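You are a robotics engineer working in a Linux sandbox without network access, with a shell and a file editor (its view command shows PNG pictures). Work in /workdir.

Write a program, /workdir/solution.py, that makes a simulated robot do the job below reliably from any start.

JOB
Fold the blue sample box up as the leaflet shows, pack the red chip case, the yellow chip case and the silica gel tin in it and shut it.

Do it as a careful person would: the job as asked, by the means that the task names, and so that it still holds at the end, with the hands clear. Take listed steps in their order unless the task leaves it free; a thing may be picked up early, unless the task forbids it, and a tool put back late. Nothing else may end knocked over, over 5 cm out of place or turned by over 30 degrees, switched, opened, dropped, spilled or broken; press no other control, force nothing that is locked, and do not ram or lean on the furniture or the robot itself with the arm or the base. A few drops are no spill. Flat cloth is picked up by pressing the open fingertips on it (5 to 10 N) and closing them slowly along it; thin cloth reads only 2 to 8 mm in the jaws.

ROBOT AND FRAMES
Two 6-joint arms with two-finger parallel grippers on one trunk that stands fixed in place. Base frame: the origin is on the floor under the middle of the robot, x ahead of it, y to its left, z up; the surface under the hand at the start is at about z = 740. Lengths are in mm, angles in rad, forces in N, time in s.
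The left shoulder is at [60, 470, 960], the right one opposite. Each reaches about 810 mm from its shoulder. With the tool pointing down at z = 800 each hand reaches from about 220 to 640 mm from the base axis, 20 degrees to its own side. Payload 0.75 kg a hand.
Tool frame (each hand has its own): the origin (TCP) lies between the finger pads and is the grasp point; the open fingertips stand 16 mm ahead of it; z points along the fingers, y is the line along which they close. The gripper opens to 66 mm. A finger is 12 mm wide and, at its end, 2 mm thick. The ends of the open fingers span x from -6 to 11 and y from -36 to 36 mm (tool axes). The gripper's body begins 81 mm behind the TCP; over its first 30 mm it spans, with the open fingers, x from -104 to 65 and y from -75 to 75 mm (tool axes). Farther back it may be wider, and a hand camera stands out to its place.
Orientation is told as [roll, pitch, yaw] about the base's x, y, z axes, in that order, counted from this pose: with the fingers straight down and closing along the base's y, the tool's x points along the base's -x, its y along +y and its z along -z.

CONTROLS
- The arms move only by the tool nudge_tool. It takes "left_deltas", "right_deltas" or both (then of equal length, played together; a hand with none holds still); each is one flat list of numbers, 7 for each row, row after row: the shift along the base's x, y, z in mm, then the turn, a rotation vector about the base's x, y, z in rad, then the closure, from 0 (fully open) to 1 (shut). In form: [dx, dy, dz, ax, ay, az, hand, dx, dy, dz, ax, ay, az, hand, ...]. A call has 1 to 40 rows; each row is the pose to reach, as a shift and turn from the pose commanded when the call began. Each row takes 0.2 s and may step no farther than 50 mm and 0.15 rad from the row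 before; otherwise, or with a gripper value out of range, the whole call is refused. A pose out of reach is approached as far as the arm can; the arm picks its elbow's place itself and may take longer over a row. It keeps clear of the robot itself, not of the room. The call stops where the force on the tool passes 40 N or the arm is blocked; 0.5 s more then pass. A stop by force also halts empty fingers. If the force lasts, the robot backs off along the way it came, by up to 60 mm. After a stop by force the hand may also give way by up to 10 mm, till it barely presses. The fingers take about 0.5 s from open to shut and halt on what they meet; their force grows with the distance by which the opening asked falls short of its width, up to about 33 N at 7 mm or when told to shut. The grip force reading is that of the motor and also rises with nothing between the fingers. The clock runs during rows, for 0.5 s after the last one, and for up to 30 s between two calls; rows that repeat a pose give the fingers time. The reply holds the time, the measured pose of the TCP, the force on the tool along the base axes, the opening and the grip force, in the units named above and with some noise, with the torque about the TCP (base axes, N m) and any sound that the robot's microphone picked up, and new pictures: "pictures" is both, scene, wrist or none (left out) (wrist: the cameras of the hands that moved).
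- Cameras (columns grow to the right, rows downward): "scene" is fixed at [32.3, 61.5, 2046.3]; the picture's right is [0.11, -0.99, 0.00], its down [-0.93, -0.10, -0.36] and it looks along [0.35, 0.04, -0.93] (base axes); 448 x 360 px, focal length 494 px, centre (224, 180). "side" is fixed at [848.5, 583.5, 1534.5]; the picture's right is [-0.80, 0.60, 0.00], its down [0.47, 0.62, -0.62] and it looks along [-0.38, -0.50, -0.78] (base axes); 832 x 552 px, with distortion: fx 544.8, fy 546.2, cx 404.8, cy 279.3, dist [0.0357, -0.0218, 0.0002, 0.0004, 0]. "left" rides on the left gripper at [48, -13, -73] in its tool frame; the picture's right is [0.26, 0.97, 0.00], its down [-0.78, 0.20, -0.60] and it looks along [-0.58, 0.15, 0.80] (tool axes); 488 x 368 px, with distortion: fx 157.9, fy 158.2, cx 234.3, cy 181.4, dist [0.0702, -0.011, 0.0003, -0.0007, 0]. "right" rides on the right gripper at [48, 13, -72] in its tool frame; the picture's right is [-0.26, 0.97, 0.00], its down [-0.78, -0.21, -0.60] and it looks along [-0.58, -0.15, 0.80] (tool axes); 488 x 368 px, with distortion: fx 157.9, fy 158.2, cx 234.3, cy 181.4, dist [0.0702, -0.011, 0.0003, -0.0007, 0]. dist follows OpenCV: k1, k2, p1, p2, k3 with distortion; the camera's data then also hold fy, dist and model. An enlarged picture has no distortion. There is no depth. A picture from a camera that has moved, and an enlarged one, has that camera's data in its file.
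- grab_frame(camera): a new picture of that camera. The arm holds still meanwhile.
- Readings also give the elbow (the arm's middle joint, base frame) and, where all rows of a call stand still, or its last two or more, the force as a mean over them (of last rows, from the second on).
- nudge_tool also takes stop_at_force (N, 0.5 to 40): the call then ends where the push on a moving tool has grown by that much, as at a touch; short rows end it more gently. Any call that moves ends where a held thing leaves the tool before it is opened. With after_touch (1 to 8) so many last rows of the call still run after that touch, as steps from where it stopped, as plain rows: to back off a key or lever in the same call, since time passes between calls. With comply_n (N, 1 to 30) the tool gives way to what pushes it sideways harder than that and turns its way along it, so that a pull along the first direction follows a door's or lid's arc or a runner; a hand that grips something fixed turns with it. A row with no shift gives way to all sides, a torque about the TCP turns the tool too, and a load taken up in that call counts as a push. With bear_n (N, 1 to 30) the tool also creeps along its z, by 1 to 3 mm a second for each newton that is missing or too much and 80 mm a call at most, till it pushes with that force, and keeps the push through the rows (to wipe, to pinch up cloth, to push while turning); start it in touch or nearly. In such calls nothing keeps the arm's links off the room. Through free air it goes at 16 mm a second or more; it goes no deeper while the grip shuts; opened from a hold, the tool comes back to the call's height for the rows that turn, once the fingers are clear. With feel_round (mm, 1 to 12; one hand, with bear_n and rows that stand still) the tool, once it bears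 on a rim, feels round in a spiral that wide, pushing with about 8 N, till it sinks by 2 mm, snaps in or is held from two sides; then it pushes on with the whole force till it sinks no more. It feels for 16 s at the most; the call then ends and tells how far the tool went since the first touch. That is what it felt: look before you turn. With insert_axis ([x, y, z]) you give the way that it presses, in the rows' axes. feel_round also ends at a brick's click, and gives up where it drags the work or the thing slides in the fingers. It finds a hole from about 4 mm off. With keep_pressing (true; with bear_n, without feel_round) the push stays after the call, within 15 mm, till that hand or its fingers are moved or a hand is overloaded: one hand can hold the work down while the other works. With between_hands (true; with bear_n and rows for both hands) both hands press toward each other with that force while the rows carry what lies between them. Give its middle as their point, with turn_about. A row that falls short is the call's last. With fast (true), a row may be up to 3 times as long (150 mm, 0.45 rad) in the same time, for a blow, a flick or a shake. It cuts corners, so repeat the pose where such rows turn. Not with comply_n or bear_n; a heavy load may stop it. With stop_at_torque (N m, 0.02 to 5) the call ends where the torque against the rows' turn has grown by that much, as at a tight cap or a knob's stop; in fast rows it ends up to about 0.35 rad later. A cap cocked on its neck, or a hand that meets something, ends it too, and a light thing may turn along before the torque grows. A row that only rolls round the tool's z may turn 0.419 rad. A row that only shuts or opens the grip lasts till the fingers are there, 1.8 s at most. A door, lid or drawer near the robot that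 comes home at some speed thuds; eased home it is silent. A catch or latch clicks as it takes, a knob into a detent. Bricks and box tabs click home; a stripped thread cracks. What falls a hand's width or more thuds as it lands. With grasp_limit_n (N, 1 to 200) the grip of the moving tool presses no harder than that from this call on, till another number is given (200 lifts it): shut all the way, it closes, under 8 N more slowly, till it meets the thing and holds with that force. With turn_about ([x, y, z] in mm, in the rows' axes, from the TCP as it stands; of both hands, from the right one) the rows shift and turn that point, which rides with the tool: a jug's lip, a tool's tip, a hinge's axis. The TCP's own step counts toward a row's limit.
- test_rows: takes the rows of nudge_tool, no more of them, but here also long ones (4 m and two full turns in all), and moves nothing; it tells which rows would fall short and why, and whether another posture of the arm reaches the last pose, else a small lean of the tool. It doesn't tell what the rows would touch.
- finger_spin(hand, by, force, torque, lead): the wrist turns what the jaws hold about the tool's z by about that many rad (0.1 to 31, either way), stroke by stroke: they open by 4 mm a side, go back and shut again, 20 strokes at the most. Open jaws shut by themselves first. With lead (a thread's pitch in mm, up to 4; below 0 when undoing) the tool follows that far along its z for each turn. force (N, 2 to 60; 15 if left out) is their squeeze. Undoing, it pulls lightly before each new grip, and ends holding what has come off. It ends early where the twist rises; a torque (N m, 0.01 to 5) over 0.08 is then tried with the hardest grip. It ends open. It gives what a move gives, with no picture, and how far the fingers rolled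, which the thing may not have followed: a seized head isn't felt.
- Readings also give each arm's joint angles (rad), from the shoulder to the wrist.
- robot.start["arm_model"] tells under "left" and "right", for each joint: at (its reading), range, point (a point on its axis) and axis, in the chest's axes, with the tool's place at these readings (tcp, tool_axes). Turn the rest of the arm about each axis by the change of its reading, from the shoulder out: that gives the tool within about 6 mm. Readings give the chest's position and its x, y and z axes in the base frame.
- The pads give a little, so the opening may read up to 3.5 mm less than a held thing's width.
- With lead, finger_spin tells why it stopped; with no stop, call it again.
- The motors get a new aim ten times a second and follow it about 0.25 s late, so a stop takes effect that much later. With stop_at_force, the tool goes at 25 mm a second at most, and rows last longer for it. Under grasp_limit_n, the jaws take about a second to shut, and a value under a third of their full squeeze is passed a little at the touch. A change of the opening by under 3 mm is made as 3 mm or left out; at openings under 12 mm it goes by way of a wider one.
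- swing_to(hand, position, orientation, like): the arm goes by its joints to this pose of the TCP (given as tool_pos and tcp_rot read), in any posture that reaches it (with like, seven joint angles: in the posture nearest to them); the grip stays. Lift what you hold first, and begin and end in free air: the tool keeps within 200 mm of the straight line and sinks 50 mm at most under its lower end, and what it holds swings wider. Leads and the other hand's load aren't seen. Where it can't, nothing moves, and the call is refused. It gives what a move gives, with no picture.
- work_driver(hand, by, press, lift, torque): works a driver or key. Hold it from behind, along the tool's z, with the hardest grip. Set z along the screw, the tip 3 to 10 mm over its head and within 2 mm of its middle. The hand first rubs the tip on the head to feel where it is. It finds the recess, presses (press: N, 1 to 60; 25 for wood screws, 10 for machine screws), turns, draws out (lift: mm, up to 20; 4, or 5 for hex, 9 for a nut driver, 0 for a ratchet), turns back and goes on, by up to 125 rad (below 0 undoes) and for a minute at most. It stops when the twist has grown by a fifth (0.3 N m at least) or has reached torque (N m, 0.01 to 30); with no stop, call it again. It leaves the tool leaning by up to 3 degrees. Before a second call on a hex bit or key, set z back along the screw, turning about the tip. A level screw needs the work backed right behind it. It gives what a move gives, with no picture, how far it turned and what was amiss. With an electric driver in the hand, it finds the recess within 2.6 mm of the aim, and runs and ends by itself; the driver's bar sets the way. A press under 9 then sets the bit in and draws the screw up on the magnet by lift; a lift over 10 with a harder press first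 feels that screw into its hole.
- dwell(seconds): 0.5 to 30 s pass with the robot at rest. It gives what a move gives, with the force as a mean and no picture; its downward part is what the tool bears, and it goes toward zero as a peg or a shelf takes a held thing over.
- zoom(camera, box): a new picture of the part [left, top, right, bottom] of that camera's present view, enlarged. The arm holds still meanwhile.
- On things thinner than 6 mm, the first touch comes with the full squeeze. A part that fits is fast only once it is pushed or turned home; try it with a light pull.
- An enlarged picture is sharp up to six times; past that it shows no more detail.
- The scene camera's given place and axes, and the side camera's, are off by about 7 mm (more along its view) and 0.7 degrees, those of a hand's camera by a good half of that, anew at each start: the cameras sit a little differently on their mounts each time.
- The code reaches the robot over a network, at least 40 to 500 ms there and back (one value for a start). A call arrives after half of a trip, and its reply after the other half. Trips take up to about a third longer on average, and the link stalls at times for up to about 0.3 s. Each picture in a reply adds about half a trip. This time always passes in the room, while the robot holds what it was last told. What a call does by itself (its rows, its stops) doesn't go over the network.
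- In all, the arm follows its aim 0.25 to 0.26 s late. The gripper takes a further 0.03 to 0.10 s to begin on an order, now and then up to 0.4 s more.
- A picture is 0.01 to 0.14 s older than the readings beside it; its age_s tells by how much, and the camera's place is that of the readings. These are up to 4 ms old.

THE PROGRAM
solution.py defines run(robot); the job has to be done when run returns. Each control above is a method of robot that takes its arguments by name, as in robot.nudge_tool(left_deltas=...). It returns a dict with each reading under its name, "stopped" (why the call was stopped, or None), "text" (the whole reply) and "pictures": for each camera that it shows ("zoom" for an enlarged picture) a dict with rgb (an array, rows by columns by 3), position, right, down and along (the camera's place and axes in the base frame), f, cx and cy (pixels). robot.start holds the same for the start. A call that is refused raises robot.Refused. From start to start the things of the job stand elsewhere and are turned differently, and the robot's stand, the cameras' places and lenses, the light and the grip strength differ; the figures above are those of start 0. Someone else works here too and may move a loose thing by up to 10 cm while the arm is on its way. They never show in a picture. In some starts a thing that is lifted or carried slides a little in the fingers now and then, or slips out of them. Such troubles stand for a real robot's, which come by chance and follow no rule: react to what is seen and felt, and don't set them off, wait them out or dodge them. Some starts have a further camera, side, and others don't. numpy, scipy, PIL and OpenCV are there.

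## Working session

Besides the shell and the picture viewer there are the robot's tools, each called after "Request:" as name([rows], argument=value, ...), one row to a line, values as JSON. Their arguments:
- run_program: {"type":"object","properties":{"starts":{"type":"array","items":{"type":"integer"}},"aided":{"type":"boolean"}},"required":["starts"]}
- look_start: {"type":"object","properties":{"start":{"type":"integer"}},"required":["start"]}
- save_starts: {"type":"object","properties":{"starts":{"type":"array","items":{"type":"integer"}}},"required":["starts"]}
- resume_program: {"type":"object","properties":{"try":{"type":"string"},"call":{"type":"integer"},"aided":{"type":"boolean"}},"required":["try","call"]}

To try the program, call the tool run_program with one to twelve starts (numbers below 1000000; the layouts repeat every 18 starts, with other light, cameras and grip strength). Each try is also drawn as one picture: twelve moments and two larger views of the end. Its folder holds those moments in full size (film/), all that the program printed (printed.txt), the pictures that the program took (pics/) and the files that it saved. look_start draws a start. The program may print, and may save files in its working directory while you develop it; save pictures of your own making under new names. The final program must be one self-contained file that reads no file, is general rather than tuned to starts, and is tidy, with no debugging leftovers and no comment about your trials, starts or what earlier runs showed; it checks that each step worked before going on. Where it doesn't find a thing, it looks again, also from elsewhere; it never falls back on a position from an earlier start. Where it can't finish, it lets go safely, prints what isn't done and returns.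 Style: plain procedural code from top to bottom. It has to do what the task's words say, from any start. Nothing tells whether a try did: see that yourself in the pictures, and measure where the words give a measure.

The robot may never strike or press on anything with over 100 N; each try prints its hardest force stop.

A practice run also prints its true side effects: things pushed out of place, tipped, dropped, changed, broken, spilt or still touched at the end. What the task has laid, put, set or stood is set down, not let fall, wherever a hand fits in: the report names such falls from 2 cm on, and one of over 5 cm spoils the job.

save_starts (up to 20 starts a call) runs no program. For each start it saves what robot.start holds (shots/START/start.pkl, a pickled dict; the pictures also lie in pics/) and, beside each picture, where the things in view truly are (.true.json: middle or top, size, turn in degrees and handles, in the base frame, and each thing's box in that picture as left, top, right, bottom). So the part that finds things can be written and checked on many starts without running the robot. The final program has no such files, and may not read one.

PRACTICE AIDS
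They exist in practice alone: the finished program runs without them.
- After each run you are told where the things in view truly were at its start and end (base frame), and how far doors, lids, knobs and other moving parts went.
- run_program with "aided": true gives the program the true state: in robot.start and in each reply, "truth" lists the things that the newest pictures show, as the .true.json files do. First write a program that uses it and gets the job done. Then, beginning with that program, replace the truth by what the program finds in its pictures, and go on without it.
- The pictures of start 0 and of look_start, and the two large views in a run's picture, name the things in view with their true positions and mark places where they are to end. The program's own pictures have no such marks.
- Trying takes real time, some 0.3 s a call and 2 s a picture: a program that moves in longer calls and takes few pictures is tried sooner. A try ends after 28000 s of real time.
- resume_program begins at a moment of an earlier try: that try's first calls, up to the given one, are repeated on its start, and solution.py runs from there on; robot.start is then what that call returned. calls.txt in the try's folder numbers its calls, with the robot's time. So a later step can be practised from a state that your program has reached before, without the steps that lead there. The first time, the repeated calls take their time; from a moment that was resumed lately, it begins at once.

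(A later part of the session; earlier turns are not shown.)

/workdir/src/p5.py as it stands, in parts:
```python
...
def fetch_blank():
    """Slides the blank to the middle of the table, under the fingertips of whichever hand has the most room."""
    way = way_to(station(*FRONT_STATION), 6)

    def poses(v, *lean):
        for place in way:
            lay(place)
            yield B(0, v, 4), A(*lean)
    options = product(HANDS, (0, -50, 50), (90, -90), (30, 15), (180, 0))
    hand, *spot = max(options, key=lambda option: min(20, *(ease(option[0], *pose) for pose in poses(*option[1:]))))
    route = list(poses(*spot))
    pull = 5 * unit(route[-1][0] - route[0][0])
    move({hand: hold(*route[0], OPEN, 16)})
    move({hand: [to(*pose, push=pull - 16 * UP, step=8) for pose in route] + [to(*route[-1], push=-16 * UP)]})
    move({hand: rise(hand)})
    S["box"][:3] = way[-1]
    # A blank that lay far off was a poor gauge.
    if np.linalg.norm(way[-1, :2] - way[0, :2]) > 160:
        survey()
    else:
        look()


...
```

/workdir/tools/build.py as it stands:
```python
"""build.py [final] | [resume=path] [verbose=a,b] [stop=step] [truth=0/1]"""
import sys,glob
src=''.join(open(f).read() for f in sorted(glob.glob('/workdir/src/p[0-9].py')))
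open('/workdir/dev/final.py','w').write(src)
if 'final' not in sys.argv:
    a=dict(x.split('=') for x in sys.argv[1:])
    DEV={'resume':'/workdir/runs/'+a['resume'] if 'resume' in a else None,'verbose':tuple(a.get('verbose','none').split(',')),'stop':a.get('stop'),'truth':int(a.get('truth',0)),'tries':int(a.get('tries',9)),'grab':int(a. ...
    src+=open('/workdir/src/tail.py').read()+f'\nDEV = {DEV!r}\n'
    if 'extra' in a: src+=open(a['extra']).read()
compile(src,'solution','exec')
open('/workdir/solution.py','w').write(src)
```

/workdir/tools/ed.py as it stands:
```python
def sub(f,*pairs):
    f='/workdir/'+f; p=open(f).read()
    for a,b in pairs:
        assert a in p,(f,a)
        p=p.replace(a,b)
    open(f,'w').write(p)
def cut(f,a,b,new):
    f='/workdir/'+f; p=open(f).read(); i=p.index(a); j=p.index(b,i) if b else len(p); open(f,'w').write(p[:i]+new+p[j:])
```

Request:
run_program(starts=[65,57,24,12], aided=true)

```text
start 65: the program ran to its end; ended at 361 s after 119 calls; force stops 0; side effects: none; picture: runs/077_start65/film.png
truly, at the start (base frame, mm): blue sample box middle [468.0, 283.0, 741.0], turned 22.0 degrees; red chip case middle [372.0, -82.0, 749.0], turned -97.0 degrees; blue sample box inside top [468.0, 284.0, 743.0], turned 22.0 degrees; yellow chip case middle [503.0, 21.0, 749.0], turned -103.0 degrees; silica gel tin middle [261.0, 147.0, 748.0], turned 49.0 degrees; blue sample box back wall middle [426.0, 387.0, 741.0], turned to -0.0 degrees (shut 90.0, open 0.0); blue sample box right back ear middle [526.0, 426.0, 741.0], turned to 0.0 degrees (shut 90.0, open 0.0); blue sample box lid middle [387.0, 486.0, 741.0], turned to 0.0 degrees (shut 90.0, open 0.0); blue sample box left front ear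 middle [411.0, 139.0, 741.0], turned to -0.0 degrees (shut 90.0, open 0.0); blue sample box right lid wing middle [475.0, 525.0, 741.0], turned to 0.0 degrees (shut 90.0, open 0.0); blue sample box left back ear middle [327.0, 347.0, 741.0], turned to 0.0 degrees (shut 90.0, open 0.0); blue sample box left lid wing middle [296.0, 453.0, 741.0], turned to 0.0 degrees (shut 90.0, open 0.0); blue sample box right side middle [568.0, 323.0, 741.0], turned to -0.0 degrees (shut 90.0, open 0.0); blue sample box left side middle [369.0, 243.0, 741.0], turned to -0.0 degrees (shut 90.0, open 0.0); blue sample box lid flap middle [349.0, 581.0, 741.0], turned to 0.0 degrees (shut 90.0, open 0.0); blue sample box inner wall middle [531.0, 125.0, 741.0], turned to -0.0 degrees (shut 90.0, open 0.0)
truly, at the end (base frame, mm): blue sample box middle [385.0, 10.0, 742.0], turned -40.0 degrees; red chip case middle [531.0, -274.0, 749.0], turned -157.0 degrees; blue sample box inside top [386.0, 11.0, 743.0], turned -40.0 degrees; yellow chip case middle [594.0, -202.0, 749.0], turned -152.0 degrees; silica gel tin middle [622.0, -111.0, 748.0], turned -24.0 degrees; blue sample box left back ear middle [381.0, 159.0, 760.0], turned to 0.2 degrees (shut 90.0, open 0.0); blue sample box left lid wing middle [454.0, 242.0, 742.0], turned to 0.1 degrees (shut 90.0, open 0.0); blue sample box right front ear middle [388.0, -140.0, 760.0], turned to 0.0 degrees (shut 90.0, open 0.0); blue sample box inner wall middle [275.0, -120.0, 742.0], turned to -0.0 degrees (shut 90.0, open 0.0); blue sample box wall top middle [294.0, -98.0, 742.0], turned to -0.0 degrees (shut 90.0, open 0.0); blue sample box left side middle [309.0, 74.0, 760.0], turned to 47.3 degrees (shut 90.0, open 0.0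); blue sample box front wall middle [312.0, -76.0, 742.0], turned to 0.1 degrees (shut 90.0, open 0.0); blue sample box lid middle [526.0, 177.0, 741.0], turned to 0.0 degrees (shut 90.0, open 0.0); blue sample box back wall middle [457.0, 96.0, 742.0], turned to -0.0 degrees (shut 90.0, open 0.0); blue sample box lid flap middle [592.0, 256.0, 742.0], turned to 0.1 degrees (shut 90.0, open 0.0); blue sample box left front ear middle [237.0, -12.0, 760.0], turned to 0.0 degrees (shut 90.0, open 0.0)
truly, parts that move: blue sample box back wall turns from 90 (shut) to 0 (open) degrees: -0 at the start, -2.1 to 4.7 on the way, -0 at the end; blue sample box right back ear turns from 90 (shut) to 0 (open) degrees: 0 at the start, 0 to 0.6 on the way, 0.6 at the end; blue sample box lid turns from 90 (shut) to 0 (open) degrees: 0 at the start, 0 to 3.7 on the way, 0 at the end; blue sample box left front ear turns from 90 (shut) to 0 (open) degrees: -0 at the start, -0 to -0 on the way, 0 at the end; blue sample box right lid wing turns from 90 (shut) to 0 (open) degrees: 0 at the start, 0 to 0 on the way, 0 at the end; blue sample box left back ear turns from 90 (shut) to 0 (open) degrees: 0 at the start, 0 to 0.2 on the way, 0.2 at the end; blue sample box left lid wing turns from 90 (shut) to 0 (open) degrees: 0 at the start, 0 to 0.1 on the way, 0.1 at the end; blue sample box right side turns from 90 (shut) to 0 (open) degrees: -0 at the start, -0 to 88.2 on the way, 45.2 at the end

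start 57: the program ran to its end; ended at 230 s after 74 calls; force stops 0; side effects: none; picture: runs/077_start57/film.png
truly, at the start (base frame, mm): blue sample box middle [362.0, 31.0, 741.0], turned -146.0 degrees; red chip case middle [647.0, -314.0, 749.0], turned -55.0 degrees; blue sample box inside top [363.0, 29.0, 743.0], turned -146.0 degrees; yellow chip case middle [472.0, -381.0, 749.0], turned 63.0 degrees; silica gel tin middle [459.0, 306.0, 748.0], turned -4.0 degrees; blue sample box right back ear middle [336.0, -122.0, 741.0], turned to 0.0 degrees (shut 90.0, open 0.0); blue sample box front wall middle [299.0, 124.0, 741.0], turned to -0.0 degrees (shut 90.0, open 0.0); blue sample box right lid wing middle [406.0, -208.0, 741.0], turned to 0.0 degrees (shut 90.0, open 0.0); blue sample box wall top middle [283.0, 148.0, 741.0], turned to -0.0 degrees (shut 90.0, open 0.0); blue sample box left front ear middle [387.0, 184.0, 741.0], turned to -0.0 degrees (shut 90.0, open 0.0); blue sample box right side middle [273.0, -29.0, 741.0], turned to -0.0 degrees (shut 90.0, open 0.0); blue sample box inner wall middle [267.0, 171.0, 741.0], turned to -0.0 degrees (shut 90.0, open 0.0); blue sample box back wall middle [425.0, -62.0, 741.0], turned to -0.0 degrees (shut 90.0, open 0.0); blue sample box left side middle [450.0, 91.0, 741.0], turned to -0.0 degrees (shut 90.0, open 0.0); blue sample box right front ear middle [210.0, 64.0, 741.0], turned to -0.0 degrees (shut 90.0, open 0.0); blue sample box lid middle [485.0, -151.0, 741.0], turned to 0.0 degrees (shut 90.0, open 0.0)
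truly, at the end (base frame, mm): blue sample box middle [387.0, -7.0, 742.0], turned -140.0 degrees; red chip case middle [647.0, -314.0, 749.0], turned -55.0 degrees; blue sample box inside top [388.0, -8.0, 743.0], turned -140.0 degrees; yellow chip case middle [553.0, -385.0, 749.0], turned 100.0 degrees; silica gel tin middle [459.0, 306.0, 748.0], turned -4.0 degrees; blue sample box right back ear middle [383.0, -156.0, 760.0], turned to 0.0 degrees (shut 90.0, open 0.0); blue sample box right lid wing middle [456.0, -239.0, 742.0], turned to 0.1 degrees (shut 90.0, open 0.0); blue sample box left front ear middle [390.0, 143.0, 760.0], turned to 0.0 degrees (shut 90.0, open 0.0); blue sample box inner wall middle [278.0, 123.0, 742.0], turned to -0.0 degrees (shut 90.0, open 0.0); blue sample box wall top middle [296.0, 101.0, 742.0], turned to -0.0 degrees (shut 90.0, open 0.0); blue sample box right side middle [311.0, -70.0, 761.0], turned to 47.8 degrees (shut 90.0, open 0.0); blue sample box front wall middle [315.0, 79.0, 742.0], turned to 0.1 degrees (shut 90.0, open 0.0); blue sample box lid middle [528.0, -175.0, 741.0], turned to 0.1 degrees (shut 90.0, open 0.0); blue sample box back wall middle [459.0, -93.0, 742.0], turned to -0.1 degrees (shut 90.0, open 0.0); blue sample box lid flap middle [594.0, -253.0, 742.0], turned to 0.0 degrees (shut 90.0, open 0.0); blue sample box right front ear middle [239.0, 16.0, 760.0], turned to 0.0 degrees (shut 90.0, open 0.0)
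truly, parts that move: blue sample box right back ear turns from 90 (shut) to 0 (open) degrees: 0 at the start, 0 to 0 on the way, 0 at the end; blue sample box front wall turns from 90 (shut) to 0 (open) degrees: -0 at the start, -0 to 0.1 on the way, 0.1 at the end; blue sample box right lid wing turns from 90 (shut) to 0 (open) degrees: 0 at the start, 0 to 0.1 on the way, 0.1 at the end; blue sample box wall top turns from 90 (shut) to 0 (open) degrees: -0 at the start, -0 to -0 on the way, -0 at the end; blue sample box left front ear turns from 90 (shut) to 0 (open) degrees: -0 at the start, -0 to -0 on the way, 0 at the end; blue sample box right side turns from 90 (shut) to 0 (open) degrees: -0 at the start, -9.3 to 92.8 on the way, 47.8 at the end; blue sample box inner wall turns from 90 (shut) to 0 (open) degrees: -0 at the start, -0 to -0 on the way, -0 at the end; blue sample box back wall turns from 90 (shut) to 0 (open) degrees: -0 at the start, -2.1 to 5 on the way, -0.1 at the end

start 24: the program ran to its end; ended at 218 s after 77 calls; force stops 0; side effects: none; picture: runs/077_start24/film.png
truly, at the start (base frame, mm): blue sample box middle [426.0, 66.0, 741.0], turned 24.0 degrees; red chip case middle [435.0, -211.0, 749.0], turned -78.0 degrees; blue sample box inside top [426.0, 67.0, 743.0], turned 24.0 degrees; yellow chip case middle [642.0, -210.0, 749.0], turned 94.0 degrees; silica gel tin middle [541.0, 435.0, 748.0], turned -28.0 degrees; blue sample box back wall middle [380.0, 168.0, 741.0], turned to -0.0 degrees (shut 90.0, open 0.0); blue sample box lid middle [337.0, 266.0, 741.0], turned to 0.0 degrees (shut 90.0, open 0.0); blue sample box right back ear middle [478.0, 212.0, 741.0], turned to 0.0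 degrees (shut 90.0, open 0.0); blue sample box left back ear middle [283.0, 124.0, 741.0], turned to 0.0 degrees (shut 90.0, open 0.0); blue sample box right lid wing middle [424.0, 308.0, 741.0], turned to 0.0 degrees (shut 90.0, open 0.0); blue sample box left lid wing middle [247.0, 229.0, 741.0], turned to 0.0 degrees (shut 90.0, open 0.0); blue sample box right side middle [524.0, 110.0, 741.0], turned to -0.0 degrees (shut 90.0, open 0.0); blue sample box lid flap middle [295.0, 359.0, 741.0], turned to 0.0 degrees (shut 90.0, open 0.0); blue sample box left side middle [329.0, 22.0, 741.0], turned to -0.0 degrees (shut 90.0, open 0.0); blue sample box left front ear middle [375.0, -81.0, 741.0], turned to -0.0 degrees (shut 90.0, open 0.0); blue sample box front wall middle [472.0, -37.0, 741.0], turned to -0.0 degrees (shut 90.0, open 0.0)
truly, at the end (base frame, mm): blue sample box middle [389.0, 2.0, 742.0], turned -41.0 degrees; red chip case middle [438.0, -305.0, 749.0], turned -67.0 degrees; blue sample box inside top [390.0, 3.0, 743.0], turned -41.0 degrees; yellow chip case middle [642.0, -210.0, 749.0], turned 94.0 degrees; silica gel tin middle [541.0, 435.0, 748.0], turned -28.0 degrees; blue sample box left back ear middle [388.0, 151.0, 760.0], turned to 0.1 degrees (shut 90.0, open 0.0); blue sample box left lid wing middle [462.0, 233.0, 742.0], turned to 0.1 degrees (shut 90.0, open 0.0); blue sample box right front ear middle [390.0, -149.0, 760.0], turned to 0.0 degrees (shut 90.0, open 0.0); blue sample box inner wall middle [277.0, -126.0, 742.0], turned to -0.0 degrees (shut 90.0, open 0.0); blue sample box wall top middle [296.0, -105.0, 742.0], turned to -0.0 degrees (shut 90.0, open 0.0); blue sample box left side middle [314.0,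 67.0, 760.0], turned to 47.3 degrees (shut 90.0, open 0.0); blue sample box front wall middle [315.0, -83.0, 742.0], turned to 0.1 degrees (shut 90.0, open 0.0); blue sample box lid middle [533.0, 167.0, 741.0], turned to 0.0 degrees (shut 90.0, open 0.0); blue sample box back wall middle [462.0, 86.0, 742.0], turned to -0.1 degrees (shut 90.0, open 0.0); blue sample box lid flap middle [600.0, 244.0, 742.0], turned to 0.2 degrees (shut 90.0, open 0.0); blue sample box right side middle [464.0, -64.0, 760.0], turned to 45.0 degrees (shut 90.0, open 0.0)
truly, parts that move: blue sample box back wall turns from 90 (shut) to 0 (open) degrees: -0 at the start, -2.1 to 4.8 on the way, -0.1 at the end; blue sample box lid turns from 90 (shut) to 0 (open) degrees: 0 at the start, 0 to 3.8 on the way, 0 at the end; blue sample box right back ear turns from 90 (shut) to 0 (open) degrees: 0 at the start, 0 to 0.8 on the way, 0.7 at the end; blue sample box left back ear turns from 90 (shut) to 0 (open) degrees: 0 at the start, 0 to 0.1 on the way, 0.1 at the end; blue sample box right lid wing turns from 90 (shut) to 0 (open) degrees: 0 at the start, 0 to 0 on the way, 0 at the end; blue sample box left lid wing turns from 90 (shut) to 0 (open) degrees: 0 at the start, 0 to 0.1 on the way, 0.1 at the end; blue sample box right side turns from 90 (shut) to 0 (open) degrees: -0 at the start, -0 to 88.5 on the way, 45 at the end; blue sample box lid flap turns from 90 (shut) to 0 (open) degrees: 0 at the start, 0 to 0.2 on the way, 0.2 at the end

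start 12: the program ran to its end; ended at 249 s after 81 calls; force stops 0; side effects: none; picture: runs/077_start12/film.png
truly, at the start (base frame, mm): blue sample box middle [447.0, 27.0, 741.0], turned -157.0 degrees; red chip case middle [344.0, -325.0, 749.0], turned -38.0 degrees; blue sample box inside top [448.0, 25.0, 743.0], turned -157.0 degrees; yellow chip case middle [541.0, -370.0, 749.0], turned -171.0 degrees; silica gel tin middle [322.0, 280.0, 748.0], turned -39.0 degrees; blue sample box right front ear middle [305.0, 88.0, 741.0], turned to -0.0 degrees (shut 90.0, open 0.0); blue sample box right lid wing middle [445.0, -216.0, 741.0], turned to 0.0 degrees (shut 90.0, open 0.0); blue sample box right back ear middle [392.0, -118.0, 741.0], turned to 0.0 degrees (shut 90.0, open 0.0); blue sample box right side middle [349.0, -15.0, 741.0], turned to -0.0 degrees (shut 90.0, open 0.0); blue sample box front wall middle [403.0, 130.0, 741.0], turned to -0.0 degrees (shut 90.0, open 0.0); blue sample box wall top middle [392.0, 157.0, 741.0], turned to -0.0 degrees (shut 90.0, open 0.0); blue sample box inner wall middle [381.0, 183.0, 741.0], turned to -0.0 degrees (shut 90.0, open 0.0); blue sample box lid middle [533.0, -175.0, 741.0], turned to 0.0 degrees (shut 90.0, open 0.0); blue sample box back wall middle [491.0, -77.0, 741.0], turned to -0.0 degrees (shut 90.0, open 0.0); blue sample box left front ear middle [502.0, 172.0, 741.0], turned to -0.0 degrees (shut 90.0, open 0.0); blue sample box left side middle [546.0, 69.0, 741.0], turned to -0.0 degrees (shut 90.0, open 0.0)
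truly, at the end (base frame, mm): blue sample box middle [390.0, -7.0, 742.0], turned -140.0 degrees; red chip case middle [388.0, -422.0, 749.0], turned -81.0 degrees; blue sample box inside top [391.0, -8.0, 743.0], turned -140.0 degrees; yellow chip case middle [485.0, -431.0, 749.0], turned -175.0 degrees; silica gel tin middle [322.0, 280.0, 748.0], turned -39.0 degrees; blue sample box right back ear middle [387.0, -156.0, 761.0], turned to 0.1 degrees (shut 90.0, open 0.0); blue sample box right lid wing middle [459.0, -240.0, 742.0], turned to 0.2 degrees (shut 90.0, open 0.0); blue sample box left front ear middle [394.0, 143.0, 760.0], turned to 0.0 degrees (shut 90.0, open 0.0); blue sample box inner wall middle [281.0, 123.0, 742.0], turned to -0.0 degrees (shut 90.0, open 0.0); blue sample box wall top middle [299.0, 101.0, 742.0], turned to -0.0 degrees (shut 90.0, open 0.0); blue sample box right side middle [315.0, -71.0, 761.0], turned to 48.4 degrees (shut 90.0, open 0.0); blue sample box front wall middle [318.0, 79.0, 742.0], turned to 0.1 degrees (shut 90.0, open 0.0); blue sample box lid middle [531.0, -175.0, 741.0], turned to 0.0 degrees (shut 90.0, open 0.0); blue sample box back wall middle [463.0, -93.0, 742.0], turned to -0.1 degrees (shut 90.0, open 0.0); blue sample box right front ear middle [243.0, 16.0, 761.0], turned to 0.0 degrees (shut 90.0, open 0.0); blue sample box lid flap middle [597.0, -253.0, 742.0], turned to 0.0 degrees (shut 90.0, open 0.0)
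truly, parts that move: blue sample box right front ear turns from 90 (shut) to 0 (open) degrees: -0 at the start, -0 to -0 on the way, 0 at the end; blue sample box right lid wing turns from 90 (shut) to 0 (open) degrees: 0 at the start, 0 to 0.2 on the way, 0.2 at the end; blue sample box right back ear turns from 90 (shut) to 0 (open) degrees: 0 at the start, 0 to 0.1 on the way, 0.1 at the end; blue sample box right side turns from 90 (shut) to 0 (open) degrees: -0 at the start, -8.8 to 94.1 on the way, 48.4 at the end; blue sample box front wall turns from 90 (shut) to 0 (open) degrees: -0 at the start, -0 to 0.1 on the way, 0.1 at the end; blue sample box wall top turns from 90 (shut) to 0 (open) degrees: -0 at the start, -0 to -0 on the way, -0 at the end; blue sample box inner wall turns from 90 (shut) to 0 (open) degrees: -0 at the start, -0 to -0 on the way, -0 at the end; blue sample box lid turns from 90 (shut) to 0 (open) degrees: 0 at the start, 0 to 4 on the way, 0 at the end
```

```bash
cd /workdir; for s in 65 57 24 12; do echo "## $s"; sed -n '/== crease_sides/,$p' runs/077_start$s/log.txt | grep -v '| r .*| l \|| l .*| r ' | cut -c1-112 | head -20; done
```

```text
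## 65
== crease_sides call 50
  c53 t199 | l [-1.9,1.9,5.2] e[-1.9,1.9,1.2] F[-5.0,5.1,21.0] g65.8 | (469,283,22) 
  c56 t209 | l [-140.4,-222.9,4.1] e[13.8,3.6,0.1] F[2.7,0.9,16.4] g65.9 | (431,20,2) 
  c58 t214 | l [-140.4,-221.1,107.7] e[-0.0,1.9,-2.3] F[-0.5,1.6,-1.5] g65.9 | (431,20,2) 
  c84 t276 | l [-0.6,111.2,5.4] e[-0.6,1.2,1.4] F[-6.8,4.6,26.0] g28.8 | (432,20,2) 
  c86 t283 | r [-1.0,-69.8,6.0] e[-1.0,-0.5,0.9] F[-3.4,-3.9,13.1] g65.3 | (432,20,2) 
  c88 t287 | r [-3.1,-76.5,4.1] e[-3.1,1.6,0.0] F[-1.8,4.8,6.3] g65.4 | (432,19,2) 
  c90 t290 | r [-1.8,-76.5,4.5] e[-1.8,1.5,0.5] F[-3.8,5.6,12.2] g64.3 | (432,19,2) 
  c92 t294 | r [-1.1,-77.4,4.8] e[-1.1,0.6,0.7] F[-1.1,8.2,12.0] g65.0 | (433,18,2) 
  c94 t297 | r [-0.4,-78.4,4.6] e[-0.4,-0.3,0.6] F[-2.2,12.9,11.3] g65.0 | (433,17,2) 
  c96 t301 | r [2.3,-77.5,4.4] e[2.3,-0.1,-0.2] F[3.3,2.1,4.1] g51.7 | (433,17,2) 
  c99 t311 | l [-136.0,337.2,224.8] e[0.7,0.1,-0.2] F[0.9,0.4,-0.3] g65.9 | (433,17,2) 
  c101 t314 | r [0.4,-75.9,23.4] e[0.4,-0.8,-2.3] F[3.6,2.9,-0.7] g51.7 | (432,19,1) tilt3 
  c103 t318 | r [-0.7,-75.0,29.3] e[-0.8,0.0,-0.7] F[-0.1,0.6,-0.9] g51.5 | (379,11,-37) tilt6 back+2
  c107 t330 | l [-107.2,3.5,81.2] e[-1.8,0.5,-1.9] F[-1.6,0.9,-0.2] g2.1 | (383,7,-42) tilt16 back+4 s- 4
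  c109 t334 | r [97.0,-127.7,178.0] e[0.9,-0.4,-2.2] F[0.3,-0.4,-1.4] g59.7 | (383,7,-42) tilt17 lid+4
  c113 t343 | r [102.9,-0.1,48.3] e[-2.4,-0.1,2.3] F[-1.6,-2.4,1.8] g2.9 | (384,10,-40) tilt16 s--8 s+ 34
 look12 t361 (385,10,-40) s- 47 s+ 45 | err 2.9,-3.2,-0.5  cpu1
== press_sides call 119
## 57
== crease_sides call 30
  c32 t122 | l [-0.9,-3.1,3.5] e[-0.9,-3.1,-0.5] F[0.1,-4.3,17.2] g66.0 | (362,30,-146) 
  c34 t126 | l [19.9,60.4,3.4] e[1.1,-1.9,-0.6] F[0.5,1.3,15.1] g65.6 | (411,-9,-158) 
  c36 t131 | l [19.5,60.5,109.5] e[-0.4,0.2,-0.5] F[-0.2,-0.2,-1.3] g66.0 | (411,-9,-158) 
 look5 t136 (411,-9,-158)  | err -0.3,2.8,-0.4  cpu1
  c42 t148 | r [-1.4,110.2,5.8] e[-1.4,0.2,1.8] F[-4.7,1.7,22.8] g29.2 | (412,-8,-158) 
  c44 t154 | l [-0.9,-73.0,3.2] e[-0.9,-3.7,-1.8] F[-0.8,-4.8,8.2] g66.0 | (412,-8,-158) 
  c46 t158 | l [-2.3,-77.2,3.4] e[-2.3,0.8,-0.6] F[0.6,8.3,4.9] g66.0 | (411,-5,-158) 
  c48 t162 | l [-2.2,-78.2,3.6] e[-2.2,-0.1,-0.5] F[0.6,8.5,5.9] g65.6 | (410,-5,-158) 
  c50 t165 | l [-1.8,-78.8,3.0] e[-1.8,-0.7,-1.0] F[-0.1,9.7,6.7] g65.6 | (410,-3,-158) 
  c52 t170 | l [1.4,-78.4,3.0] e[1.4,-0.6,-0.1] F[0.6,-0.7,3.2] g51.6 | (410,-3,-158) 
  c54 t180 | r [-238.0,274.5,225.4] e[0.6,-0.9,0.4] F[0.8,-0.2,0.4] g64.4 | (410,-4,-158) 
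  c56 t182 | l [-1.1,-74.8,24.9] e[-1.1,0.3,-0.9] F[0.3,2.3,-1.6] g51.6 | (409,-8,-159) tilt3 
  c58 t186 | l [-0.2,-75.7,29.1] e[-0.3,-0.7,-0.9] F[0.4,0.5,-0.2] g51.6 | (381,-9,-143) tilt6 back+2
  c62 t198 | r [-107.1,2.9,82.0] e[-1.7,-0.2,-1.1] F[-2.0,0.5,-0.8] g2.0 | (384,-5,-138) tilt16 back+4 s- 5
  c64 t202 | l [97.5,-128.1,178.7] e[1.4,-0.8,-1.6] F[0.2,0.2,-0.7] g59.6 | (384,-5,-138) tilt17 back+5 lid+4 s-
  c68 t211 | l [103.6,1.6,50.9] e[-1.6,1.6,4.8] F[-2.7,-2.7,3.0] g2.4 | (385,-9,-141) tilt16 s--9 s+ 37
 look6 t229 (387,-7,-140) s- 48 s+ 46 | err -0.6,2.8,-0.1  cpu1
== press_sides call 74
## 24
== crease_sides call 30
  c32 t113 | l [-0.1,3.1,4.1] e[-0.1,3.1,0.1] F[-2.5,5.5,18.0] g65.9 | (426,66,24) 
  c34 t117 | l [-27.1,-47.7,4.3] e[11.5,2.1,0.3] F[2.1,0.3,15.3] g65.8 | (424,7,11) 
  c36 t122 | l [-26.9,-46.7,110.7] e[0.3,1.1,0.7] F[-1.7,2.8,-0.4] g65.9 | (424,7,11) 
 look5 t126 (424,7,11)  | err 0.9,4.3,0.8  cpu1
  c42 t138 | l [-1.1,110.6,6.1] e[-1.1,0.6,2.1] F[-5.3,7.4,22.8] g29.5 | (426,5,11) 
  c44 t144 | r [0.9,-70.9,6.4] e[0.9,-1.7,1.3] F[-2.7,-3.6,12.7] g65.0 | (426,5,11) 
  c46 t148 | r [-1.8,-77.7,4.7] e[-1.8,0.3,0.6] F[-2.7,4.3,8.5] g65.7 | (426,5,11) 
  c48 t151 | r [-0.6,-78.0,4.7] e[-0.6,0.1,0.6] F[0.7,7.9,10.9] g65.0 | (427,5,12) 
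  c50 t154 | r [0.7,-78.3,4.8] e[0.7,-0.3,0.8] F[-0.1,9.0,10.0] g65.0 | (427,4,12) 
  c52 t156 | r [0.9,-79.4,4.9] e[0.9,-1.4,0.9] F[-3.7,11.0,9.0] g65.2 | (427,4,12) 
  c54 t161 | r [1.6,-79.2,5.0] e[1.6,-0.8,0.0] F[0.7,1.3,-0.4] g51.7 | (426,3,11) 
  c57 t171 | l [-62.0,358.3,225.8] e[0.8,-0.8,0.8] F[2.0,-0.8,0.6] g65.9 | (425,2,12) 
  c59 t174 | r [-0.8,-76.4,24.7] e[-0.8,-1.4,-1.0] F[0.1,-0.7,-1.7] g51.7 | (424,5,11) tilt3 
  c61 t178 | r [-0.2,-74.6,29.9] e[-0.4,0.5,-0.1] F[0.0,2.0,0.0] g51.7 | (383,4,-38) tilt6 back+2
  c65 t189 | l [-106.8,3.5,81.8] e[-1.4,0.4,-1.3] F[-0.7,0.1,-1.8] g2.0 | (386,1,-43) tilt16 back+4 s- 4
  c67 t193 | r [96.9,-124.4,178.4] e[0.8,2.9,-1.8] F[-0.0,1.6,-0.1] g59.6 | (387,0,-43) tilt17 lid+4
  c71 t201 | r [103.1,1.0,50.4] e[-2.1,1.0,4.3] F[-1.9,-2.8,2.5] g2.1 | (387,3,-40) tilt16 s--9 s+ 37
 look6 t218 (389,2,-41) s- 47 s+ 45 | err 0.3,3.5,0.2  cpu1
== press_sides call 77
## 12
== crease_sides call 39
  c41 t149 | l [0.0,1.1,7.2] e[0.0,1.1,3.2] F[-0.5,-1.3,17.3] g66.0 | (448,25,-157) 
  c43 t153 | l [-29.6,17.9,7.5] e[16.8,-2.0,3.5] F[2.3,-3.5,17.8] g65.7 | (431,4,-163) 
  c45 t158 | l [-30.3,16.3,111.0] e[-0.7,-1.6,1.0] F[-0.4,-0.7,-1.1] g66.0 | (431,4,-163) 
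 look8 t162 (431,4,-163)  | err -0.3,2.4,0.4  cpu1
  c51 t174 | r [0.1,110.8,6.9] e[0.1,0.8,2.9] F[-4.7,3.9,23.6] g31.5 | (432,5,-163) 
  c53 t180 | l [1.0,-72.5,7.3] e[1.0,-3.3,2.2] F[-3.8,-10.5,14.6] g65.9 | (432,5,-163) 
  c55 t184 | l [-0.6,-78.2,5.6] e[-0.6,-0.2,1.5] F[-0.1,5.5,6.7] g65.8 | (431,6,-163) 
  c57 t187 | l [2.7,-78.6,5.3] e[2.7,-0.6,1.3] F[1.4,9.6,8.6] g65.3 | (431,6,-163) 
  c59 t191 | l [-0.4,-78.4,6.0] e[-0.4,-0.8,0.6] F[-0.1,0.9,0.5] g51.7 | (431,7,-163) 
  c61 t200 | r [-239.6,299.3,224.2] e[1.1,1.1,-0.8] F[1.1,0.2,1.5] g65.7 | (431,7,-163) 
  c63 t203 | l [-0.6,-75.0,25.1] e[-0.6,0.1,-0.6] F[1.8,1.7,-1.0] g51.7 | (431,3,-163) tilt3 
  c65 t207 | l [1.6,-74.8,29.5] e[1.4,0.2,-0.4] F[-0.6,2.4,-1.7] g51.6 | (385,-10,-143) tilt5 back+2
  c69 t218 | r [-108.4,1.7,82.7] e[-3.0,-1.4,-0.4] F[-1.5,0.1,-1.1] g2.0 | (386,-6,-138) tilt16 back+4 s- 5
  c71 t222 | l [97.5,-127.5,180.3] e[1.4,-0.2,0.1] F[0.1,2.3,0.2] g59.7 | (387,-6,-138) tilt17 lid+4
  c75 t231 | l [102.6,1.4,49.6] e[-2.6,1.4,3.5] F[1.0,0.6,1.4] g2.0 | (389,-9,-141) tilt16 s--9 s+ 38
 look9 t248 (390,-7,-140) s- 48 s+ 46 | err -0.0,1.4,0.4  cpu1
== press_sides call 81
```

```bash
cd /workdir && PYTHONPATH=tools python3 - <<'E'
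from ed import *
sub('src/p5.py',("    # A blank that lay far off was a poor gauge.\n","    # A blank that lies far off makes a poor gauge, so after a long way the errors are measured anew.\n"))
E
python3 tools/build.py final && md5sum solution.py && awk 'length>125' solution.py; python3 -m pyflakes solution.py 2>/dev/null; grep -n "open(\|pickle\|truth\|DEV" solution.py; grep -n "#" solution.py | grep -v "# -----" | cut -c1-150; cp solution.py dev/v4_solution.py && rm -rf dev/v4_src && cp -r src dev/v4_src
```

```text
fccd802cebaca927608e5ca633c59bd3  solution.py
30:SAG = np.array([0, 0.00276, 0.0023, 0.006, 0.008, 0])  # rad for each N m of the arm's weight
31:RUB = np.array([0.002, 0.003, 0.0027, 0.002, 0.003, 0.002])  # rad by which friction holds a joint back
32:RUB_LOAD = np.array([0, 0.0016, 0.0015, 0, 0, 0])  # more of it for each N m of the arm's weight
33:CREEP = np.array([0.2, 0.1, 0.25, 0.2, 0.2, 0.2])  # the share of that lag that a resting joint makes up in a row
34:STIFF = np.array([73.0, 280, 300, 90, 140, 15])  # N m for each rad
35:S = {}  # all that is known of the robot, the box and the things; see begin()
346:# Box frame: origin under the middle of the floor panel, v toward the lid, z up, and u across,
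347:# from the side of the hand nearer the lid ("-") to that of the hand nearer the front ("+").
980:    # The floor may look like the table, but it joins it only through gaps in the edge that is seen.
1112:    # A blank that lies far off makes a poor gauge, so after a long way the errors are measured anew.
1129:        # Working the fingers frees them from the card's friction, so that a light pull draws them along.
1167:    # The free hand takes the side next to it.
1172:    # The other hand changes over from the slots to the far side.
1178:    # Down, up past square, and back to where the sides rest.
1295:    # A wall that leans in swings the ears under the inner wall, where they prop it; further strokes let it lean out.
1358:    # One hand tips the tray until the fingers of the other fit under its floor.
1410:    # The wings go past square in turn, for there is no room over the lid for both hands.
1462:    # The back wall comes up against the ears, and the lid over the tray.
1469:    # The flap is bent in until its edge is behind the inner wall.
1478:    # The lid is pressed home at its front edge.
1490:# The part of the table that the box and the hands sweep at the stations, for a lid on the robot's left.
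1655:# Each step: its title, what does it, the folds to measure after it, and the test that it is done.
```

```bash
cd /workdir && cat src/p6.py
```

```text
# ---------------------------------------------------------------- moving the things

# The part of the table that the box and the hands sweep at the stations, for a lid on the robot's left.
BUSY = np.array([(200, -100), (300, -200), (430, -245), (520, -225), (655, 130), (655, 235), (560, 320), (380, 360),
                 (240, 250)])


def on_thing(place, heading, tilt):
    """The pose of a hand that holds a thing lying on the table here."""
    R = attitude(heading, tilt, 0)
    return np.array([place[0], place[1], TABLE + 11.5]) + 5 * R[:, 2], R


def is_over_box(p):
    return panel_at((p - B(0, 0, 0)) @ S["frame"][1]) < 99


def carrying(taking, laying):
    """The poses that carry a thing low over the table and the box; the tray is entered from its side."""
    (start, R0), (goal, R1), rim = taking, laying, rim_points(S["box"])
    bend = B(np.clip((start - B(0, 0, 0)) @ D(1, 0, 0), -170, 170), 10, 0) if is_over_box(goal) else (start + goal) / 2
    way = np.vstack([np.linspace(start, bend, 8), np.linspace(bend, goal, 6)[1:]])
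    gaps = np.linalg.norm(way[:, None, :2] - rim[:, :2], axis=2)
    way[:, 2] = np.maximum((rim[:, 2] + 24 - 0.8 * np.maximum(gaps - 50, 0)).max(1), TABLE + 34)
    twist = turn_of(R1 @ R0.T)
    return [(p, turn(min(k / 8, 1) * twist) @ R0) for k, p in enumerate(way)]


def awkwardness(hand, poses):
    """How far a way takes the arm beyond its ease, or makes its wrist whirl."""
    steps = np.degrees(np.diff([ideal_joints(hand, p - R @ TIP, R) for p, R in poses], axis=0))
    return max(0, 6 - 2 * min(ease(hand, *pose) for pose in poses), 0.5 * (np.abs(steps).max() - 35))


def plan_transfer(name, goals):
    """The handiest way to take a thing and lay it at one of the goals: the hand, and its poses here and there."""
    others = [[x, y, TABLE] + block((-25, 0, 25), (-25, 0, 25), (18,)) @ rot_z(yaw).T
              for other, (x, y, yaw) in S["things"].items() if other != name]
    near = np.vstack([rim_points(S["box"]), S["tall"], *others])

    def best(options, count):
        return sorted(options, key=lambda option: -option[0])[:count]

    def poses(hand, places, tilt, gap):
        options = []
        for place in places:
            facing = np.arctan2(place[1] - 470 * SIGN[hand], place[0] - 60)
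            room = min(20, 2 * (distance_to_things(place[:2], name) - 52))
            for heading in place[2] + rad(np.arange(0, 360, 15 if name == TIN else 90)):
                if abs(wrap(heading - facing)) < rad(125):
                    pose = on_thing(place, np.degrees(heading), tilt)
                    options.append((min(ease(hand, *pose, near, gap), room) - 2 * abs(wrap(heading - facing)), pose))
        return best(options, 4)
    plans = [(min(here, there) + 0.2 * max(here, there) - 0.05 * abs(tilt - 10), hand, taking, laying)
             for hand, tilt in product(HANDS, range(-10, 51, 10))
             for (here, taking), (there, laying) in product(poses(hand, [S["things"][name]], tilt, OPEN),
                                                            poses(hand, goals(hand), tilt, THINGS[name] + 10))]
    return max(best(plans, 60), key=lambda plan: plan[0] - awkwardness(plan[1], carrying(*plan[2:])))[1:]


def look_down(hand, route, name, place, reach):
    """Follows the route and looks for the thing around this place."""
    x, y = place[:2]
    views = views_of(move({hand: route}, rest=2, pictures="wrist", grasp_limit_n=200))
    return notice(name, views, np.arange(x - reach, x + reach, 1.5), np.arange(y - reach, y + reach, 1.5))


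def pick_up(name, goals):
    """Takes the thing from where a last look shows it; gives the hand and its pose at the goal."""
    hand, (p, R), laying = plan_transfer(name, goals)
    for _ in range(4):
        hover, before, seen_from = p - 75 * R[:, 2], hand, (p, R)
        if not look_down(hand, withdraw(hand)[:1] + [above(hover, R, OPEN), to(hover)], name, p, 150):
            find_thing(name)
        hand, (p, R), laying = plan_transfer(name, goals)
        if hand != before:
            move({before: withdraw(before)})
        elif np.linalg.norm(p - seen_from[0]) < 20 and np.linalg.norm(turn_of(R @ seen_from[1].T)) < 0.6:
            move({hand: [to(p - 45 * R[:, 2], R, step=15), to(p, step=10)]})
            move({hand: [to(p, gap=0)]}, rest=5, grasp_limit_n=12)
            require(-6 < S["gap"][hand] - THINGS[name] < 3, f"the {name} is not between the pads")
            return hand, laying
    raise Trouble(f"the {name} does not stay where it is seen")


def transfer(name, goals):
    """Picks a thing up, carries it to one of the goals and lays it down."""
    hand, (goal, R1) = pick_up(name, goals)
    move({hand: [to(tip_now(hand)[0], step=5)] + [to(*pose, step=20) for pose in carrying(tip_now(hand), (goal, R1))]})
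    require(S["gap"][hand] > THINGS[name] - 8, f"the {name} slipped out of the fingers")
    floor = CARD * is_over_box(goal)
    move({hand: [to(goal + (floor + 14) * UP, step=10), to(goal + (floor - 1) * UP, push=-2 * UP, step=4)]})
    p = tip_now(hand)[0]
    move({hand: [to(p + UP, gap=THINGS[name] + 10)]}, rest=3)
    hover = p + 25 * UP - 60 * R1[:, 2]
    if not look_down(hand, [to(p + 25 * UP, step=10), to(hover, step=20), to(hover, gap=OPEN)], name, goal, 90):
        find_thing(name)


def clearance(places):
    """How far these places lie outside of all that the box and the hands will sweep."""
    swept = [rim_points(np.r_[place, S["box"][3:]])[:, :2] for place in way_to(station(*SIDES_STATION), 6)]
    hull = cv2.convexHull(np.vstack([BUSY * [1, S["mirror"]], *swept]).astype(np.float32))
    return np.array([-cv2.pointPolygonTest(hull, (float(x), float(y)), True) for x, y in places])


def is_clear(name):
    return clearance([S["things"][name][:2]])[0] > 42


def clear_away(name):
    """Lays a thing aside, on bare table near by, where the folding will not reach it."""
    places = GRID[::4, ::4][(S["bare"][::4, ::4] > 35) & (distance_to_things(GRID[::4, ::4], name) > 85)]
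    places = places[clearance(places) > 55]
    require(len(places), "there is no room on the table")

    def goals(hand):
        stretch = np.linalg.norm(places - [60, 470 * SIGN[hand]], axis=1)
        cost = np.linalg.norm(places - S["things"][name][:2], axis=1) + 5 * np.maximum(np.abs(stretch - 440) - 110, 0)
        x, y = places[cost.argmin()]
        return [np.array([x, y, np.arctan2(y - 470 * SIGN[hand], x - 60)])]
    transfer(name, goals)


def is_packed(name):
    u, v, _ = (np.r_[S["things"][name][:2], TABLE] - B(0, 0, 0)) @ S["frame"][1]
    return abs(u) < 52 and -42 < v < 60


def pack(name):
    """The chip cases go side by side at the front of the tray and the tin behind them, clear of the wings and the flap."""
    bring(LID_STATION)
    beside_another = any(is_packed(other) for other in THINGS if other != name)
    offsets = (20, 30, 40) if beside_another else (40,)
    places = [(0, 48)] if name == TIN else [(s * u, -15) for s in (-1, 1) for u in offsets]
    transfer(name, lambda hand: [np.r_[B(u, v, 0)[:2], S["box"][2]] for u, v in places])
```

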